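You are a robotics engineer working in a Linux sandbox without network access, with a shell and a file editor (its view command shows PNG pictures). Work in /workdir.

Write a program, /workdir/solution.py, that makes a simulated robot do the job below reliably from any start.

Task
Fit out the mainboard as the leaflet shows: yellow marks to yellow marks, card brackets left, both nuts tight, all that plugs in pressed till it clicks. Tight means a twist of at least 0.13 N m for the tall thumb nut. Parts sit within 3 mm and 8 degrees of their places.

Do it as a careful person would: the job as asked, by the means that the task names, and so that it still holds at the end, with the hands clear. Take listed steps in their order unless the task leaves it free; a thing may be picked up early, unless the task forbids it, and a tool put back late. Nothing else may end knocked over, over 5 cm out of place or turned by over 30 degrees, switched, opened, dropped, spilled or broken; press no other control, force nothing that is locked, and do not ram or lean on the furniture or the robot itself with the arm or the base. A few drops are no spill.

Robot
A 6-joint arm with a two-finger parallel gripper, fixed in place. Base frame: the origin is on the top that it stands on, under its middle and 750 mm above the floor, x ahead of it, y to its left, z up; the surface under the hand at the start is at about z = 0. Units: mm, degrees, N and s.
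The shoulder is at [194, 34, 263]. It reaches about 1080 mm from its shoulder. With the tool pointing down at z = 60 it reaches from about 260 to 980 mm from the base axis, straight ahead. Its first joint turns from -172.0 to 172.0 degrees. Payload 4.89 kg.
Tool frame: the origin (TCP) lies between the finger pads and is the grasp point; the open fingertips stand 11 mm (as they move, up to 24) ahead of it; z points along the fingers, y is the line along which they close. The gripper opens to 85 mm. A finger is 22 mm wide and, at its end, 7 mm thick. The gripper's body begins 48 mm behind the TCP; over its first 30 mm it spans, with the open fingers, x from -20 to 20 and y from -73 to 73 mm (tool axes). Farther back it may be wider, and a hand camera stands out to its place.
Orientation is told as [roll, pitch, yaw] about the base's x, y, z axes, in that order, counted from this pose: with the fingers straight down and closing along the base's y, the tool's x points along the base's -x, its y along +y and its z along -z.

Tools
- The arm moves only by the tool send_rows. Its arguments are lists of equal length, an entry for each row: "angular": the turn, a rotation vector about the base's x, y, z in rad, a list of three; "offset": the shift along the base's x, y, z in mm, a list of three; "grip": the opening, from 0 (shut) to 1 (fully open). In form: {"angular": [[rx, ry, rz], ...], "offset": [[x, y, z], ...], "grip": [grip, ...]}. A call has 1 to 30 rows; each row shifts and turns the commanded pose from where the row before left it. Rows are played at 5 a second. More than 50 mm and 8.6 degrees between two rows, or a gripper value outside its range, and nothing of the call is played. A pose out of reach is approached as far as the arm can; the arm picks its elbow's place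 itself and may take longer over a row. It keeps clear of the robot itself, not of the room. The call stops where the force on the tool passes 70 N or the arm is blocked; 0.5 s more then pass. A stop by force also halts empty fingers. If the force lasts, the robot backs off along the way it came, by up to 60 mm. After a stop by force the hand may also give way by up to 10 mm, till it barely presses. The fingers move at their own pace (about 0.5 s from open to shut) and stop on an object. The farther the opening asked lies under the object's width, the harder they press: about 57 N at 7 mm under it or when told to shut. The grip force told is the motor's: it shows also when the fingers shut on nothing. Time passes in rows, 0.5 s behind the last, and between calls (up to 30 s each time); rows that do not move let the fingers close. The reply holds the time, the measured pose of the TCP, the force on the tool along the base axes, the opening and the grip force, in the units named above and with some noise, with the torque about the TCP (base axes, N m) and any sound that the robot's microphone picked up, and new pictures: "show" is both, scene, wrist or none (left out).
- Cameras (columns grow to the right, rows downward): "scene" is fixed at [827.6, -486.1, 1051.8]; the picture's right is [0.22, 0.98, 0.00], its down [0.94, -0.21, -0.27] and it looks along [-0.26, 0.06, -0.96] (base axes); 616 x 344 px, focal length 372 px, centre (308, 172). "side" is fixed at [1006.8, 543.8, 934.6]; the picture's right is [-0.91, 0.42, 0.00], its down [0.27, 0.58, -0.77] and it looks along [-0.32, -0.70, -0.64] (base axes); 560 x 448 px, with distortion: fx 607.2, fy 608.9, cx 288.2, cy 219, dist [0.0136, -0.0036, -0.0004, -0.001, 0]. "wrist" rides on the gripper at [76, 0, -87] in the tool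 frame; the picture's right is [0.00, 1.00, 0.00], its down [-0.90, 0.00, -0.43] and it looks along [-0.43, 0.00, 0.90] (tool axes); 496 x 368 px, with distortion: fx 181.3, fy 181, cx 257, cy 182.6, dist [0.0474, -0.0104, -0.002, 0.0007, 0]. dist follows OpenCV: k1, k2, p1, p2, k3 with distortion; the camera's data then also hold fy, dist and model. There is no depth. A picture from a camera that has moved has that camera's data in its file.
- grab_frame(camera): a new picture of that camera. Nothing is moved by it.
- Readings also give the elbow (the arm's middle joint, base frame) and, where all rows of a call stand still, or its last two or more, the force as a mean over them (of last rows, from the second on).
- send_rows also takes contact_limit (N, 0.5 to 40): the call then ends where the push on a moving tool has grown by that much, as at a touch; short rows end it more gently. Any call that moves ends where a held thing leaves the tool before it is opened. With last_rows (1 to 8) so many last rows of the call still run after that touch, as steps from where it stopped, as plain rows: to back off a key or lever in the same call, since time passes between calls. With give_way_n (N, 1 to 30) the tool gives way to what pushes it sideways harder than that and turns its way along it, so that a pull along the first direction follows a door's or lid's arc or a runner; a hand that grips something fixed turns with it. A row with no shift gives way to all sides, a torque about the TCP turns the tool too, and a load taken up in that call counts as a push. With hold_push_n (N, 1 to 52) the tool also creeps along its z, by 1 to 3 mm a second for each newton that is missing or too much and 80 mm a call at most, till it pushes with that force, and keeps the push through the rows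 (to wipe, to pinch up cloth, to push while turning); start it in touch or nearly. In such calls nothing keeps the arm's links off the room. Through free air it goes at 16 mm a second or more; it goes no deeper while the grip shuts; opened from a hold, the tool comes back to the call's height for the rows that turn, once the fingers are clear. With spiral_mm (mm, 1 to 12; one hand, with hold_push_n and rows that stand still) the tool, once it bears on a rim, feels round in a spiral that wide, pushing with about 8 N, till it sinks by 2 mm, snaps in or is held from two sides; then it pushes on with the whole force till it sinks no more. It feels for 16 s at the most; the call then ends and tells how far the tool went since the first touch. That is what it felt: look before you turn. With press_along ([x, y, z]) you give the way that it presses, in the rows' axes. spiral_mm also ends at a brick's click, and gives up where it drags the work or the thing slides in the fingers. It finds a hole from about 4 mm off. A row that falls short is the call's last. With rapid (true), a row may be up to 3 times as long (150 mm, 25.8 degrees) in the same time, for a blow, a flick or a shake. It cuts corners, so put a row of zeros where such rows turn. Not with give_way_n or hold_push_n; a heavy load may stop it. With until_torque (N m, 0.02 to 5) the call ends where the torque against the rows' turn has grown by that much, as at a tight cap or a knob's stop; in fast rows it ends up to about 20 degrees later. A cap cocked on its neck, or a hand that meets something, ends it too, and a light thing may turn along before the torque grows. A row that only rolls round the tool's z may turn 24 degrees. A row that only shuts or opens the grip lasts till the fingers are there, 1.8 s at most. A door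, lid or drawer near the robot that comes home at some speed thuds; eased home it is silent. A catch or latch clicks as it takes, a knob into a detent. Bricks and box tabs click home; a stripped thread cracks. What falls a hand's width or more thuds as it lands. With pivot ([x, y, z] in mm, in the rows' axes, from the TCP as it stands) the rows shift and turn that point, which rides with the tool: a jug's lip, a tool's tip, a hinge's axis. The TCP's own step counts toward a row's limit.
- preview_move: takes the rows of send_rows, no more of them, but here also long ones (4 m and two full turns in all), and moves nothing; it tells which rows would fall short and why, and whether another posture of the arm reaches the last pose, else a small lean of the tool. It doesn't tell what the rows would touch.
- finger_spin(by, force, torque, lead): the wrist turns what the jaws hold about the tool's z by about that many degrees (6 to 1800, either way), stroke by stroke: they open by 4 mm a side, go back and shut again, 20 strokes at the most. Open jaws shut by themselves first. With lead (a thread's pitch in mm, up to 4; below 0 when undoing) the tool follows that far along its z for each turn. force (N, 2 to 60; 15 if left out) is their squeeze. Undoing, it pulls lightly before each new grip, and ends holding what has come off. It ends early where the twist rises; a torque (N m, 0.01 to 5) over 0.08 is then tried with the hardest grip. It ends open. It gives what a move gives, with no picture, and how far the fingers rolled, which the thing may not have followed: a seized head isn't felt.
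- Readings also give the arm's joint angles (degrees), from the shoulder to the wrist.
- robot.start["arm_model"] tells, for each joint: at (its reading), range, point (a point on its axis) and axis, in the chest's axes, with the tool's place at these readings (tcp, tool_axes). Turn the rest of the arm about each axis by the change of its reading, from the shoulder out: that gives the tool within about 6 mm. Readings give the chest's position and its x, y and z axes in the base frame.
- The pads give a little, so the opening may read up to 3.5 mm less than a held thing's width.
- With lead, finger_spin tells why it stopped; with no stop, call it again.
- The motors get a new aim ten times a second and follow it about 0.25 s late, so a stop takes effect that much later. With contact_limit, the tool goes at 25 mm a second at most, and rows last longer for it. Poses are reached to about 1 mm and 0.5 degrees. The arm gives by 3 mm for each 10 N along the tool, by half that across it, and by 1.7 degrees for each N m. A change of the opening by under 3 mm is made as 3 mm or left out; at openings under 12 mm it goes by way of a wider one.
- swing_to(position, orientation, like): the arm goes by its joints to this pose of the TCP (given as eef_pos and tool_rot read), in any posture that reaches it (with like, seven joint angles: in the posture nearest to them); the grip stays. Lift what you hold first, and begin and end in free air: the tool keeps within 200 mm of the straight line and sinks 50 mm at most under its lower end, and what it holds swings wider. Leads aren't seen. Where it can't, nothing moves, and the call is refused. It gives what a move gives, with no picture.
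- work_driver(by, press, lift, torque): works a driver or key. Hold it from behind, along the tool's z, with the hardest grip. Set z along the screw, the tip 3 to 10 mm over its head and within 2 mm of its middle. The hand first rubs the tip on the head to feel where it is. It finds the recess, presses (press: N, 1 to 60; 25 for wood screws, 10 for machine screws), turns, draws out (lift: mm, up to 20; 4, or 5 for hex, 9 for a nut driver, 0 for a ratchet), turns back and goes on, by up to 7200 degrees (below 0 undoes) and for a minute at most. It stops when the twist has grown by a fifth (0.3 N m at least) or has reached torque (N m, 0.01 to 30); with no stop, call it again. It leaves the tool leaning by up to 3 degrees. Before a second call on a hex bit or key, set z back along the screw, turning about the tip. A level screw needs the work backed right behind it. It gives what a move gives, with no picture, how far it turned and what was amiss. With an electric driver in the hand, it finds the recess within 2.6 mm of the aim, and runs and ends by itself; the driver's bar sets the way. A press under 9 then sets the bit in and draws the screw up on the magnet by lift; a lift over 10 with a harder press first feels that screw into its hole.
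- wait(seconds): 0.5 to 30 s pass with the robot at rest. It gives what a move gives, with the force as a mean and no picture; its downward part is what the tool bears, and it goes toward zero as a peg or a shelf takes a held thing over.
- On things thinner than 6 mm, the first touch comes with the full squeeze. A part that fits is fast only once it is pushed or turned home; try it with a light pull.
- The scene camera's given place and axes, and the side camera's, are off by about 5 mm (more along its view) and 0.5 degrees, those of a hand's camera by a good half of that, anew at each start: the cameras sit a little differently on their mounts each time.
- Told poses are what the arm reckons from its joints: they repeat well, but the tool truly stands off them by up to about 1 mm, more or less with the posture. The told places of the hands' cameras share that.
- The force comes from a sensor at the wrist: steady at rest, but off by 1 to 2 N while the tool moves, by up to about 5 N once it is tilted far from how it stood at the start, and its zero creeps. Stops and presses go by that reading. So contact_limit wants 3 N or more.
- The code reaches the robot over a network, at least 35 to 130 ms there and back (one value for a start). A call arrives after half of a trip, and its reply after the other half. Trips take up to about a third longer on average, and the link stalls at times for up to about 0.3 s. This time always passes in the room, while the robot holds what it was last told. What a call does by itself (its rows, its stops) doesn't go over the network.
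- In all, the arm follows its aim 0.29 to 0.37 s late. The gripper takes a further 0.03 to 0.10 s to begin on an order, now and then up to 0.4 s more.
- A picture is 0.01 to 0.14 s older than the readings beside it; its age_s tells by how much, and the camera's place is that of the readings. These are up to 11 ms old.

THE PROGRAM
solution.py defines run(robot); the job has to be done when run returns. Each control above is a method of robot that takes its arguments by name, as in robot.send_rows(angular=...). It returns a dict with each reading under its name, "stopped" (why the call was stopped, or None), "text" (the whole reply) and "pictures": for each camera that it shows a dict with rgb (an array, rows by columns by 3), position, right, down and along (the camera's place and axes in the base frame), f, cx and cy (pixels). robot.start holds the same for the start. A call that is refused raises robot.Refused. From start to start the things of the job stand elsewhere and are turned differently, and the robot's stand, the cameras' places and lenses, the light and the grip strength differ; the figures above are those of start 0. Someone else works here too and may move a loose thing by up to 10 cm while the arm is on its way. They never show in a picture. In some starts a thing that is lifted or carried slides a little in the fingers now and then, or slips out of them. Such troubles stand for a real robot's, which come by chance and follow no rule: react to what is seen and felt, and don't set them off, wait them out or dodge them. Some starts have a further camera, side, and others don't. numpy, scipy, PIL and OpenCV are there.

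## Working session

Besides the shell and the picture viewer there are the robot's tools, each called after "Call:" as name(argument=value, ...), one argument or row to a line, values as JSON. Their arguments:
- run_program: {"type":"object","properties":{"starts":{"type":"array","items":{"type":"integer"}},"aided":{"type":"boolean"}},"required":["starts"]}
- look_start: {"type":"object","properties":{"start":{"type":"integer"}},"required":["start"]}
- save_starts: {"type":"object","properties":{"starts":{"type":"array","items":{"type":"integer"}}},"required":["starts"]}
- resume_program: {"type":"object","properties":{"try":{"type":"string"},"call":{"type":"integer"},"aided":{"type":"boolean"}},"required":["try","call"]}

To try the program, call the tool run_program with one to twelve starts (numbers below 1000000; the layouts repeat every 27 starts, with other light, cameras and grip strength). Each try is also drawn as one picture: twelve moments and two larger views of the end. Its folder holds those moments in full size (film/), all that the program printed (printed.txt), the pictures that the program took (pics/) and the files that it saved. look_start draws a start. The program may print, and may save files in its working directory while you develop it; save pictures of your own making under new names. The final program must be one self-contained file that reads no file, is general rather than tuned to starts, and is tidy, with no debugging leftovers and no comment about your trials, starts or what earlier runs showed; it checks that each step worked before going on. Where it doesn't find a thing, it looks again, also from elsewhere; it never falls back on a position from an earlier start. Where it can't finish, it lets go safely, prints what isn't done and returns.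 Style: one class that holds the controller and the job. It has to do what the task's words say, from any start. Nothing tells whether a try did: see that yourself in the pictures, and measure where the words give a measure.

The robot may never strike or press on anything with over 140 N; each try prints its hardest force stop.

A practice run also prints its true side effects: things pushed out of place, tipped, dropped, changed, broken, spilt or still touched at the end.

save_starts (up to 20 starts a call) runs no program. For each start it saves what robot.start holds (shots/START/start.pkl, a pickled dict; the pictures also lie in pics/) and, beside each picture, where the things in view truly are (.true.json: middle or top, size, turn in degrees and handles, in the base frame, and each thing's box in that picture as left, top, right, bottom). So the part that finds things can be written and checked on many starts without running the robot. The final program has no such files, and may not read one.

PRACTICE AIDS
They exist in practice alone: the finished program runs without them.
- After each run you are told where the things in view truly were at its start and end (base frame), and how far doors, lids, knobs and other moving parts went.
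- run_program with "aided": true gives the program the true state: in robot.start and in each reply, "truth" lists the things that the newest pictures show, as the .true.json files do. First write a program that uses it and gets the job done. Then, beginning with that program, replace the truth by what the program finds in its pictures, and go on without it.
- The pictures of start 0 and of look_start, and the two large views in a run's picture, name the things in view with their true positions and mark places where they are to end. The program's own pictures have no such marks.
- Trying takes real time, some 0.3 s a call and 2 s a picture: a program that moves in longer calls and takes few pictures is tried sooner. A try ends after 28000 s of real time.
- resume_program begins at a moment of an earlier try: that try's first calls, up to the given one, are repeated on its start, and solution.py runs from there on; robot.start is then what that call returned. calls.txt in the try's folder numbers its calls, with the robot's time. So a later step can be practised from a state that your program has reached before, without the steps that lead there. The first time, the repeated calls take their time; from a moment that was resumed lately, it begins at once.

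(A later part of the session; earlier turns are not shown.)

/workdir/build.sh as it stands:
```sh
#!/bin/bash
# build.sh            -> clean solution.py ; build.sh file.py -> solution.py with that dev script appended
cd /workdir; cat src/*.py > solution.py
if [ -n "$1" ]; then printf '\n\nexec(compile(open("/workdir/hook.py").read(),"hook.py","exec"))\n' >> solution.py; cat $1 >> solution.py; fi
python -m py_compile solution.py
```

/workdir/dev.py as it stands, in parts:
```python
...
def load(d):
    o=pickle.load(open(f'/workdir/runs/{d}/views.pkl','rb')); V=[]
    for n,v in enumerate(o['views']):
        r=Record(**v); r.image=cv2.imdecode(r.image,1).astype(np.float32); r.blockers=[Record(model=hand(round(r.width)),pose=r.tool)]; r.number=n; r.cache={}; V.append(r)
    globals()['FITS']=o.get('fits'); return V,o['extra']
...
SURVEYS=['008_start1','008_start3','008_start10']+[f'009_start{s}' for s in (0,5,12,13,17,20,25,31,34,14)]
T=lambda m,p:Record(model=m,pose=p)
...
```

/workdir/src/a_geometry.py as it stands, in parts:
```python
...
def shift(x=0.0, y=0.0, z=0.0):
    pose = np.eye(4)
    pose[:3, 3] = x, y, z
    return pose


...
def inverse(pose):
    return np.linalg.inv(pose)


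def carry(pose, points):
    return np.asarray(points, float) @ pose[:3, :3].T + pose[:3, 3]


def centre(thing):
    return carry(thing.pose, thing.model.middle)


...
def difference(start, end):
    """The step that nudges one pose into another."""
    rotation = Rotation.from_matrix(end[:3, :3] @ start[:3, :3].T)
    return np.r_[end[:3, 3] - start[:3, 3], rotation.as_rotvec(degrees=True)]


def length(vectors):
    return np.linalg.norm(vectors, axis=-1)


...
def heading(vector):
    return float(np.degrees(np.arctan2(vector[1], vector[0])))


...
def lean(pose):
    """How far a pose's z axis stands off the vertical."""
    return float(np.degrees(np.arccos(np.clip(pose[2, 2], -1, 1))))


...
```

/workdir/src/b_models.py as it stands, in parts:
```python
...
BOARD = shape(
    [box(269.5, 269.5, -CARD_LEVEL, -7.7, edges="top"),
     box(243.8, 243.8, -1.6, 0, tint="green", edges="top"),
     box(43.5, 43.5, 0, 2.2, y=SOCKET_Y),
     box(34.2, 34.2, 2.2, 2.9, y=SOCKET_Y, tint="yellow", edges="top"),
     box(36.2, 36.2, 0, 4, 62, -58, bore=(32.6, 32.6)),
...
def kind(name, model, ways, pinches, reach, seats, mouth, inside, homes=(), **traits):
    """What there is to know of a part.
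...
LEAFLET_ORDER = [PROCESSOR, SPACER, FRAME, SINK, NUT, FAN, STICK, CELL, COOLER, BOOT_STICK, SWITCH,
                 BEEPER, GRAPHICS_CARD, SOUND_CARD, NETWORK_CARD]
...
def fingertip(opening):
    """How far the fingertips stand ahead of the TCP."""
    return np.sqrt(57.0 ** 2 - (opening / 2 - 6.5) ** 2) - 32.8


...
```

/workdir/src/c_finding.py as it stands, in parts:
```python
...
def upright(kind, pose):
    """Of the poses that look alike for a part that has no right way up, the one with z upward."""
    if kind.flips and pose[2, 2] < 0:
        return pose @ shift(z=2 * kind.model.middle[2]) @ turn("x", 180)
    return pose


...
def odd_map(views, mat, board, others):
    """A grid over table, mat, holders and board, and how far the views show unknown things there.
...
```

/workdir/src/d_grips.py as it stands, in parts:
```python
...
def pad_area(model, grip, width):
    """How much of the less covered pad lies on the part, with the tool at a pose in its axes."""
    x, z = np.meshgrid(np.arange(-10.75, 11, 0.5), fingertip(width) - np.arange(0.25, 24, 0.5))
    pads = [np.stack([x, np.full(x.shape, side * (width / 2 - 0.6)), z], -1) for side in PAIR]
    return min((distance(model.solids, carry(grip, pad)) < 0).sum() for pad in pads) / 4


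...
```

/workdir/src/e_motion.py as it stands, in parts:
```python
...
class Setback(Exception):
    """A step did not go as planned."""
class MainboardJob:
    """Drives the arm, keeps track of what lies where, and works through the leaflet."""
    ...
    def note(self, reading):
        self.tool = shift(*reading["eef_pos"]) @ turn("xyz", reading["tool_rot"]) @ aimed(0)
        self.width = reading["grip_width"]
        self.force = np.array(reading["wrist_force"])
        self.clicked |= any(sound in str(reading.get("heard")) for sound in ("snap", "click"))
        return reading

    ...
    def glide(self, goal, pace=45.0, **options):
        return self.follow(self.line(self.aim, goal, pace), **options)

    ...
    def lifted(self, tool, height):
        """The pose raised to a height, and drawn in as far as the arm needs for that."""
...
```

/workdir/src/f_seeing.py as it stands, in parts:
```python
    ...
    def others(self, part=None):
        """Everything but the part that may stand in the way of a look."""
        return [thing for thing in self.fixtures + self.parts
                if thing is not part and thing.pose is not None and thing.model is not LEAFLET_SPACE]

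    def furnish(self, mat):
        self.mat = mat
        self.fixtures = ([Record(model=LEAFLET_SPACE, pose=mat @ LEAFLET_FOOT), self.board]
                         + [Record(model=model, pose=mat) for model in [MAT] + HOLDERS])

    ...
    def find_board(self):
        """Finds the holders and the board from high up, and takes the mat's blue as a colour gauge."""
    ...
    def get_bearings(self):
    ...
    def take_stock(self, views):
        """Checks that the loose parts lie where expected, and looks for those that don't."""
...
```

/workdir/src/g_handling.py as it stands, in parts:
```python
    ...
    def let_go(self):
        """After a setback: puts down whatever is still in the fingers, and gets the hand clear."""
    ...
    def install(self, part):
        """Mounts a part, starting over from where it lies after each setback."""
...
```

```bash
cd /workdir; export OMP_NUM_THREADS=1; cat > hook.py <<'E'
# dev only: records views, logs fits and stops, keeps the job's state for resuming
import pickle, time, json, os, traceback
VIEWS=[]; T0=time.time(); LOGF=open('log.txt','w'); CALLS=[0]; CLOCK=[0]; JOB=[None]
def L(*a):
    print(f'[{CALLS[0]} {CLOCK[0]:.0f}s]',*a,file=LOGF,flush=True)
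def desc(T): return f"{np.round(T[:3,3],2)} yaw {heading(T[:3,0]):.1f} lean {lean(T):.1f}"
def dd(a,b): return np.round(difference(a,b),2).tolist()
np.set_printoptions(suppress=True,linewidth=200)
def mname(m): return ([k.name for k in LEAFLET_ORDER if k.model is m]+['board' if m is BOARD else 'other'])[0]
def rel():
    j=JOB[0]; P=getattr(j,'_place',None)
    if P is None or not j.held: return ''
    d=difference(P,j.tool@j.held.in_hand); return f'REL {d[:3].round(2)} {d[3:].round(1)}'
class Spy:
    def __init__(s,r): s.r=r; s.start=r.start; s.Refused=r.Refused; s.truth=r.start.get('truth')
    def __getattr__(s,n):
        def call(**k):
            CALLS[0]+=1
            try: r=getattr(s.r,n)(**k)
            except s.Refused as e: L('REFUSED',n,e); raise
            CLOCK[0]=r.get('clock',0)
            o={a:b for a,b in k.items() if a not in('angular','offset','grip','show','press_along')}
            extra={a:b for a,b in r.items() if a not in s.start and a not in('stopped','text','pictures','truth')}
            if 'eef_pos' in r and (o or r.get('stopped') or extra):
                JOB[0].note(r); L('  ',n if n!='send_rows' else '',o,'->',r.get('stopped'),rel() or r['eef_pos'],'F',r['wrist_force'],'T',r['ft_torque'],'w',r['grip_width'],extra or '')
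                if n=='finger_spin': L(r['text'][:600].replace('\n',' | '))
            if r.get('truth'): s.truth=r['truth']
            s.last=r
            return r
        return call
_look=MainboardJob.look_from
def _hooked(self,tool):
    v=_look(self,tool); VIEWS.append(dict(tag=getattr(self,'tag',''),told=v.told,pose=v.pose,tool=v.tool,width=self.width,focal=v.focal,centre=v.centre,distortion=v.distortion,image=cv2.imencode('.png',np.clip(v.image,0,255).astype(np.uint8))[1],call=CALLS[0],poses=[p.pose for p in self.parts],board=self.board.pose,mat=self.mat,truth=self.robot.truth)); v.number=len(VIEWS)-1
    return v
MainboardJob.look_from=_hooked
FITS=[]; DEPTH=[0]
_search,_fit=search,fit_edges
def _logfit(w,views,model,start,f):
    ns=[getattr(v,'number',-1) for v in views]; FITS.append(dict(kind=mname(model),views=ns,pose=f.pose,start=start,score=f.score,merit=getattr(f,'merit',None),who=w))
    L('    ',w,len(FITS)-1,mname(model),'v',ns[:4],f'score {f.score:.2f} seen {f.seen:.0f}',f'merit {f.merit:.2f} e{f.edges:.2f} c{f.colours:.2f}' if hasattr(f,'merit') else '',dd(start@shift(*model.middle),f.pose@shift(*model.middle)),f'lean {lean(f.pose):.1f}')
def search(views,model,poses,*a,**k):
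    DEPTH[0]+=1
    try: f=_search(views,model,poses,*a,**k)
    finally: DEPTH[0]-=1
    if not DEPTH[0]: _logfit('search',views,model,poses[0],f)
    return f
def fit_edges(views,model,pose,*a,**k):
    f=_fit(views,model,pose,*a,**k)
    if not DEPTH[0]: _logfit('fit',views,model,pose,f)
    return f
_cal=calibrate
def calibrate(*a):
    DEPTH[0]+=1; c=_cal(*a); DEPTH[0]-=1; L('calibrated',round(c.score,2),dd(np.eye(4),c.mount),desc(c.pose)); return c
def _trace(name,show,after=None):
    f=getattr(MainboardJob,name)
    def g(self,*a,**k):
        if show: L('>',name,show(self,*a,**k))
        r=f(self,*a,**k)
        if after: L('<',name,after(self,r,*a,**k))
        return r
    setattr(MainboardJob,name,g)
def tru(j,p):
    t=[t for t in j.robot.truth or [] if t['name']==p.kind.name]
    if not t or p.pose is None: return ''
    t=min(t,key=lambda t:length(t['centre']-centre(p))); return f"TRUE-EST {(t['centre']-centre(p)).round(1)} tilt {t['tilt']} yaw {t['yaw']} (est {heading(p.pose[:3,0]):.0f})"
def _ins(j,p,P,*a,**k): j._place=P; return f'{a} {k}'
def _rel(j): s=rel(); j._place=None; return s+f' w {j.width}'
_trace('pick',lambda j,p,g:f'{p.kind.name} at {carry(inverse(j.mat),centre(p)).round(1)} lean {lean(p.pose):.0f} tilt {180-lean(p.pose@g.pose):.0f} area {pad_area(p.model,g.pose,g.width)}',lambda j,r,p,g:f'w {j.width} of {g.width} {tru(j,p)}')
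_trace('set_down',lambda j,p,g:f'at {carry(inverse(j.mat),g.pose[:3,3]).round(1)} lean {lean(g.pose):.0f} w {j.width}')
_trace('mount_part',lambda j,p,s:f'tilt {180-lean(j.board.pose@s@inverse(p.in_hand)):.0f} w {j.width}')
_trace('insert',_ins); _trace('release',_rel); _trace('press_home',lambda j,p:f'seat z {p.pose[2,3]:.2f} top+tip {p.pose[2,3]+p.model.corners[:,2].max()+fingertip(0):.2f}')
_trace('line_up',None,lambda j,r,p,g:rel()); _trace('let_go',lambda j:f'held {j.held and j.held.kind.name} w {j.width}'); _trace('find_again',lambda j,p:p.kind.name)
_trace('sits',None,lambda j,r,p:f'{r} clicked {j.clicked} {tru(j,p)}')
_trace('inspect',lambda j,p,P,known=False:f'{p.kind.name} at {carry(inverse(j.mat)@P,p.model.middle).round(1)} lean {lean(P):.0f} known {known}',lambda j,r,p,*a,**k:f'{r} '+(f'lean {lean(p.pose):.0f} '+tru(j,p) if r else ''))
_init=Setback.__init__
def _sb(self,*a): L('SETBACK',*a); _init(self,*a)
Setback.__init__=_sb
_ji=MainboardJob.__init__
def _jinit(self,robot): JOB[0]=self; _ji(self,Spy(robot))
MainboardJob.__init__=_jinit
def save_state(j):
    d={k:v for k,v in j.__dict__.items() if k not in('robot','parts','fixtures','board','held','tool','width','force')}
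    d['_parts']=[{k:v for k,v in p.__dict__.items() if k not in('kind','model')}|{'name':p.kind.name} for p in j.parts]; d['_board']=j.board.pose
    d['_held']=[k for k,p in enumerate(j.parts) if p is j.held]
    os.makedirs('states',exist_ok=True); pickle.dump(d,open(f'states/{CALLS[0]}.pkl','wb')); L('STATE',CALLS[0],f'wall {time.time()-T0:.0f}s cpu {time.process_time():.0f}s')
def load_state(j,f):
    d=pickle.load(open(f,'rb')); K={k.name:k for k in LEAFLET_ORDER}; CALLS[0]=int(os.path.basename(f)[:-4])
    j.parts=[Record(kind=K[p['name']],model=K[p['name']].model,**{k:v for k,v in p.items() if k!='name'}) for p in d.pop('_parts')]; j.board.pose=d.pop('_board')
    for k in d.pop('_held'): j.held=j.parts[k]
    j.__dict__.update(d); j.furnish(j.mat)
def save_views(extra=None):
    pickle.dump(dict(views=VIEWS,extra=extra,fits=FITS),open('views.pkl','wb'))
E
cat > x4.py <<'E'
ATTEMPTS=2
def run(robot):
    j=MainboardJob(robot)
    try:
        j.get_bearings(); save_state(j)
        for p in j.parts: L('STOCK',p.kind.name,None if p.pose is None else desc(inverse(j.mat)@p.pose))
        for p in j.parts:
            L('=====',p.kind.name)
            try: j.install(p)
            except Setback as e:
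                print('FAILED',e)
                try: j.let_go()
                except Setback: pass
            save_state(j); save_views()
        j.glide(j.lifted(j.aim,260))
    except Exception: L(traceback.format_exc()); print(traceback.format_exc()[-600:])
    save_views()
E
cat t10.py; cat fake.py | head -50
```

```text
from dev import *
import dev
CAL=pickle.load(open('cal.pkl','rb'))
for d in SURVEYS[int(sys.argv[1]):int(sys.argv[2])]:
    V,x=load(d); mount,B,M=CAL[d]
    j=MainboardJob(Record(start=x['start'])); j.furnish(M); j.look_at=lambda *a:V[0]; j.find_board(); j.board.pose=B; j.furnish(M); V=V[5:]
    for v in V: v.pose=v.told@mount; v.image=np.float32(v.image*j.gain)
    for kind in LEAFLET_ORDER:
        homes = [M @ home for home in kind.homes] or [None] * len(kind.seats)
        j.parts += [Record(kind=kind, model=kind.model, pose=home, seat=None, done=False) for home in homes]
    def insp(p,pose): p.pose=upright(p.kind,pose); return True
    j.inspect=insp; j.take_stock(V)
    pickle.dump([p.pose for p in j.parts],open(f'tmp/{d}.pkl','wb')); print(d,[p.kind.name for p in j.parts if p.pose is None],flush=True)
"kinematic stand-in for dry runs"
import numpy as np,pickle
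from scipy.spatial.transform import Rotation as Rot
class Fake:
    def __init__(s,n):
        from t1 import truth
        s.start=pickle.load(open(f'/workdir/shots/{n}/start.pkl','rb')); s.start['truth']=truth(n); s.o=dict(s.start); s.rows=0
    def send_rows(s,angular,offset,grip,**k):
        p=np.array(s.o['eef_pos'],float); R=Rot.from_euler('xyz',s.o['tool_rot'],degrees=True)
        assert len(grip)<=30
        for a,o in zip(angular,offset):
            assert np.linalg.norm(o)<=50 and np.degrees(np.linalg.norm(a))<8.6,(a,o)
            p=p+o; R=Rot.from_rotvec(a)*R; s.rows+=1
        s.o=dict(s.o,eef_pos=p,tool_rot=R.as_euler('xyz',degrees=True),grip_width=grip[-1]*85); return s.o
```

```bash
cd /workdir; export OMP_NUM_THREADS=1; cat > t14.py <<'E'
from dev import *
import dev
CAL=pickle.load(open('cal.pkl','rb'))
for d in [SURVEYS[int(k)] for k in sys.argv[1:]]:
    V,x=load(d); mount,B,M=CAL[d]; t0=time.time()
    j=MainboardJob(Record(start=x['start'])); j.furnish(M); j.look_at=lambda *a:V[0]; j.find_board(); j.board.pose=B; j.furnish(M); V=V[5:]
    for v in V: v.pose=v.told@mount; v.image=np.float32(v.image*j.gain)
    j.bare_board = odd_map(V, j.mat, j.board.pose, j.others()).on_board
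    j.parts = [Record(kind=kind, model=kind.model, pose=j.mat @ home if kind.homes else None,seat=None, last_seen=None, retreats=0) for kind in LEAFLET_ORDER for home in kind.homes or kind.seats]
    N=[]
    def insp(p,pose): p.pose=upright(p.kind,pose); N.append(p.kind.name[:3]); return True
    j.inspect=insp; j.take_stock(V)
    old=pickle.load(open(f'tmp/{d}.pkl','rb')); o=''
    for p in j.parts:
        if p.pose is None: o+=f' MISSING {p.kind.name};'; continue
        ds=[length(carry(P,p.model.middle)-centre(p)) for q,P in zip(j.parts,old) if q.kind is p.kind and P is not None]
        if not ds or min(ds)>3: o+=f' {p.kind.name} at {carry(inverse(M),centre(p)).round()} lean {lean(p.pose):.0f} d={np.round(ds)};'
    print(d,f'{time.time()-t0:.0f}s',N,o,flush=True)
E
(python t14.py 0 1 2 3 4 5 > tmp/a.txt 2>&1 &) ; python t14.py 6 7 8 9 10 11 12 > tmp/b.txt 2>&1; sleep 5; cat tmp/a.txt tmp/b.txt
```

```text
008_start1 16s ['thu', 'thu', 'chi', 'pow', 'bee', 'spa', 'spa'] 
008_start3 13s ['thu', 'thu', 'chi', 'pow', 'bee', 'spa', 'spa'] 
008_start10 14s ['hea', 'thu', 'chi', 'pow', 'bee', 'spa', 'spa'] 
009_start0 26s ['hea', 'thu', 'thu', 'chi', 'pow', 'bee', 'spa', 'spa'] 
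009_start5 26s ['thu', 'thu', 'chi', 'pow', 'bee', 'spa', 'spa'] 
009_start12 18s ['thu', 'thu', 'chi', 'pow', 'bee', 'spa', 'spa']  spacer at [   6. -237.    7.] lean 1 d=[156.];
009_start13 24s ['thu', 'thu', 'chi', 'pow', 'bee', 'spa', 'spa'] 
009_start17 29s ['hea', 'thu', 'thu', 'chi', 'pow', 'bee', 'spa', 'spa'] 
009_start20 17s ['fan', 'thu', 'thu', 'chi', 'pow', 'bee', 'spa', 'spa'] 
009_start25 17s ['fan', 'thu', 'thu', 'chi', 'pow', 'bee', 'spa', 'spa'] 
009_start31 24s ['thu', 'thu', 'chi', 'pow', 'bee', 'spa', 'spa'] 
009_start34 24s ['thu', 'thu', 'chi', 'pow', 'bee', 'spa', 'spa'] 
009_start14 15s ['thu', 'thu', 'chi', 'pow', 'bee', 'spa', 'spa'] 
```

```bash
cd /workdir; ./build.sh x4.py
```

```text
(no output)
```

Call:
run_program(
  starts=[1,16,17,10],
  aided=true,
)

```text
start 1: the program ran to its end; ended at 2653 s after 1013 calls; force stops 0; side effects: none; picture: runs/013_start1/film.png
truly, at the start (base frame, mm): mainboard middle [545.0, -363.0, 28.0], turned -92.0 degrees; processor middle [661.0, -729.0, 26.0], turned 180.0 degrees; socket frame middle [661.0, -670.0, 27.0], turned 90.0 degrees; heat sink middle [731.0, -490.0, 22.0], turned 180.0 degrees; spacer middle [713.0, -296.0, 13.0], turned 120.0 degrees; spacer middle [767.0, -256.0, 13.0], turned -151.0 degrees; memory stick middle [501.0, -157.0, 32.0], turned 90.0 degrees; memory stick middle [501.0, -119.0, 32.0], turned 90.0 degrees; memory stick middle [501.0, -81.0, 32.0], turned 90.0 degrees; memory stick middle [501.0, -43.0, 32.0], turned 90.0 degrees; graphics card middle [446.0, -701.0, 52.0], turned 90.0 degrees; sound card middle [502.0, -713.0, 52.0], turned 90.0 degrees; network card middle [557.0, -733.0, 52.0], turned 90.0 degrees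; beeper middle [684.0, 8.0, 13.0], turned 121.0 degrees; power switch middle [575.0, 78.0, 11.0], turned -134.0 degrees; boot stick middle [636.0, -85.0, 36.0], turned 90.0 degrees
truly, at the end (base frame, mm): mainboard middle [546.0, -364.0, 28.0], turned -92.0 degrees; processor middle [602.0, -365.0, 28.0], turned -92.0 degrees; socket frame middle [602.0, -366.0, 26.0], turned -92.0 degrees; heat sink middle [601.0, -366.0, 46.0], turned -92.0 degrees; spacer middle [528.0, -539.0, 13.0], turned -33.0 degrees; spacer middle [550.0, -364.0, 29.0], turned 117.0 degrees; memory stick middle [596.0, -307.0, 41.0], turned -92.0 degrees; memory stick middle [734.0, -525.0, 73.0], turned 1.0 degrees; memory stick middle [509.0, -134.0, 24.0], turned 92.0 degrees; memory stick middle [509.0, -185.0, 16.0], turned -94.0 degrees; graphics card middle [502.0, -318.0, 61.0], turned -92.0 degrees; sound card middle [463.0, -304.0, 61.0], turned -92.0 degrees; network card middle [711.0, -20.0, 49.0], turned 153.0 degrees; beeper middle [450.0, -427.0, 31.0], turned 77.0 degrees; power switch middle [438.0, -464.0, 34.0], turned -92.0 degrees; boot stick middle [484.0, -467.0, 45.0], turned -92.0 degrees
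FAILED the spacer could not be fitted: it did not stay where it was put
FAILED the thumb nut could not be fitted: it is not where it was
FAILED the thumb nut could not be fitted: it did not get tight
FAILED the memory stick could not be fitted: None
FAILED the memory stick could not be fitted: it would not go in
FAILED the memory stick could not be fitted: it would not go in
FAILED the coin cell could not be fitted: it was not found
FAILED the beeper could not be fitted: there is no way to take it
FAILED the network card could not be fitted: None

start 16: the program ran to its end; ended at 1616 s after 617 calls; force stops 0; side effects: none; picture: runs/013_start16/film.png
truly, at the start (base frame, mm): mainboard middle [596.0, -400.0, 28.0], turned 90.0 degrees; processor middle [711.0, -729.0, 26.0], turned 180.0 degrees; socket frame middle [711.0, -670.0, 27.0], turned 90.0 degrees; heat sink middle [781.0, -490.0, 22.0], turned 180.0 degrees; spacer middle [832.0, -208.0, 13.0], turned -91.0 degrees; spacer middle [830.0, -293.0, 13.0], turned 88.0 degrees; memory stick middle [551.0, -157.0, 32.0], turned 90.0 degrees; memory stick middle [551.0, -119.0, 32.0], turned 90.0 degrees; memory stick middle [551.0, -81.0, 32.0], turned 90.0 degrees; memory stick middle [551.0, -43.0, 32.0], turned 90.0 degrees; graphics card middle [496.0, -701.0, 52.0], turned 90.0 degrees; sound card middle [552.0, -713.0, 52.0], turned 90.0 degrees; network card middle [607.0, -733.0, 52.0], turned 90.0 degrees; beeper middle [570.0, 54.0, 13.0], turned 139.0 degrees; power switch middle [818.0, -153.0, 13.0], turned 87.0 degrees; boot stick middle [686.0, -85.0, 36.0], turned 90.0 degrees
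truly, at the end (base frame, mm): mainboard middle [598.0, -401.0, 28.0], turned 90.0 degrees; processor middle [542.0, -401.0, 28.0], turned 90.0 degrees; socket frame middle [542.0, -401.0, 26.0], turned -90.0 degrees; heat sink middle [542.0, -401.0, 46.0], turned 90.0 degrees; spacer middle [593.0, -401.0, 29.0], turned -120.0 degrees; spacer middle [490.0, -401.0, 29.0], turned 58.0 degrees; memory stick middle [549.0, -459.0, 41.0], turned 90.0 degrees; memory stick middle [550.0, -343.0, 41.0], turned 90.0 degrees; memory stick middle [549.0, -485.0, 41.0], turned 90.0 degrees; memory stick middle [550.0, -317.0, 41.0], turned 90.0 degrees; graphics card middle [643.0, -445.0, 61.0], turned 90.0 degrees; sound card middle [682.0, -457.0, 61.0], turned 90.0 degrees; network card middle [710.0, -478.0, 61.0], turned 90.0 degrees; beeper middle [757.0, -20.0, 17.0], turned -152.0 degrees; power switch middle [701.0, -310.0, 31.0], turned 88.0 degrees; boot stick middle [686.0, -85.0, 36.0], turned 90.0 degrees
FAILED the coin cell could not be fitted: it is not home
FAILED the boot stick could not be fitted: None
FAILED the power switch could not be fitted: it is not home
FAILED the beeper could not be fitted: None

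start 17: the program ran to its end; ended at 2087 s after 672 calls; force stops 0; side effects: none; picture: runs/013_start17/film.png
truly, at the start (base frame, mm): mainboard middle [496.0, -450.0, 28.0], turned 90.0 degrees; processor middle [611.0, -779.0, 26.0], turned 180.0 degrees; socket frame middle [611.0, -720.0, 27.0], turned 90.0 degrees; heat sink middle [707.0, -517.0, 22.0], turned -171.0 degrees; spacer middle [712.0, -266.0, 12.0], turned 92.0 degrees; spacer middle [516.0, -269.0, 13.0], turned 178.0 degrees; memory stick middle [451.0, -207.0, 32.0], turned 90.0 degrees; memory stick middle [451.0, -169.0, 32.0], turned 90.0 degrees; memory stick middle [451.0, -131.0, 32.0], turned 90.0 degrees; memory stick middle [451.0, -93.0, 32.0], turned 90.0 degrees; graphics card middle [396.0, -751.0, 52.0], turned 90.0 degrees; sound card middle [452.0, -763.0, 52.0], turned 90.0 degrees; network card middle [507.0, -783.0, 52.0], turned 90.0 degrees; beeper middle [547.0, -15.0, 13.0], turned 133.0 degrees; power switch middle [652.0, 8.0, 13.0], turned 101.0 degrees; boot stick middle [586.0, -135.0, 36.0], turned 90.0 degrees
truly, at the end (base frame, mm): mainboard middle [496.0, -450.0, 28.0], turned 90.0 degrees; processor middle [440.0, -450.0, 28.0], turned 90.0 degrees; socket frame middle [440.0, -451.0, 26.0], turned 90.0 degrees; heat sink middle [440.0, -450.0, 46.0], turned -90.0 degrees; spacer middle [389.0, -451.0, 29.0], turned 67.0 degrees; spacer middle [493.0, -451.0, 29.0], turned 141.0 degrees; memory stick middle [448.0, -508.0, 41.0], turned 90.0 degrees; memory stick middle [448.0, -392.0, 41.0], turned 90.0 degrees; memory stick middle [448.0, -534.0, 41.0], turned 90.0 degrees; memory stick middle [448.0, -366.0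, 41.0], turned 90.0 degrees; graphics card middle [542.0, -494.0, 61.0], turned 90.0 degrees; sound card middle [655.0, -70.0, 69.0], turned 87.0 degrees; network card middle [609.0, -527.0, 61.0], turned 90.0 degrees; beeper middle [605.0, -399.0, 35.0], turned 105.0 degrees; power switch middle [623.0, -351.0, 24.0], turned 90.0 degrees; boot stick middle [554.0, -344.0, 45.0], turned 90.0 degrees
FAILED the coin cell could not be fitted: it was not found
FAILED the power switch could not be fitted: it is not where it was
FAILED the beeper could not be fitted: it was not found
FAILED the sound card could not be fitted: None

start 10: the program ran to its end; ended at 1816 s after 696 calls; force stops 0; side effects: pc beeper on the floor; picture: runs/013_start10/film.png
truly, at the start (base frame, mm): mainboard middle [546.0, -400.0, 28.0], turned 90.0 degrees; processor middle [661.0, -729.0, 26.0], turned -180.0 degrees; socket frame middle [661.0, -670.0, 27.0], turned 90.0 degrees; heat sink middle [748.0, -473.0, 22.0], turned 2.0 degrees; spacer middle [756.0, -297.0, 13.0], turned -59.0 degrees; spacer middle [742.0, -210.0, 21.0], turned -166.0 degrees; memory stick middle [501.0, -157.0, 32.0], turned 90.0 degrees; memory stick middle [501.0, -119.0, 32.0], turned 90.0 degrees; memory stick middle [501.0, -81.0, 32.0], turned 90.0 degrees; memory stick middle [501.0, -43.0, 32.0], turned 90.0 degrees; graphics card middle [446.0, -701.0, 52.0], turned 90.0 degrees; sound card middle [502.0, -713.0, 52.0], turned 90.0 degrees; network card middle [557.0, -733.0, 52.0], turned 90.0 degrees; beeper middle [668.0, -111.0, 15.0], turned -9.0 degrees; power switch middle [453.0, 6.0, 13.0], turned 179.0 degrees; boot stick middle [636.0, -85.0, 36.0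], turned 90.0 degrees
truly, at the end (base frame, mm): mainboard middle [547.0, -400.0, 28.0], turned 90.0 degrees; processor middle [491.0, -400.0, 28.0], turned 90.0 degrees; socket frame middle [491.0, -401.0, 26.0], turned 90.0 degrees; heat sink middle [491.0, -401.0, 46.0], turned 91.0 degrees; spacer middle [439.0, -400.0, 29.0], turned 31.0 degrees; spacer middle [543.0, -400.0, 29.0], turned -79.0 degrees; memory stick middle [499.0, -458.0, 41.0], turned 90.0 degrees; memory stick middle [499.0, -342.0, 41.0], turned 90.0 degrees; memory stick middle [499.0, -484.0, 41.0], turned 90.0 degrees; memory stick middle [499.0, -316.0, 41.0], turned 90.0 degrees; graphics card middle [593.0, -444.0, 61.0], turned 90.0 degrees; sound card middle [632.0, -457.0, 61.0], turned 90.0 degrees; network card middle [660.0, -477.0, 62.0], turned 90.0 degrees; beeper middle [1141.0, 180.0, -742.0], turned -111.0 degrees; power switch middle [651.0, -297.0, 34.0], turned 89.0 degrees; boot stick middle [606.0, -264.0, 25.0], turned -81.0 degrees
FAILED the coin cell could not be fitted: it was not found
FAILED the boot stick could not be fitted: there is no way to take it
FAILED the beeper could not be fitted: it was not found
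FAILED the network card could not be fitted: it is not home
```

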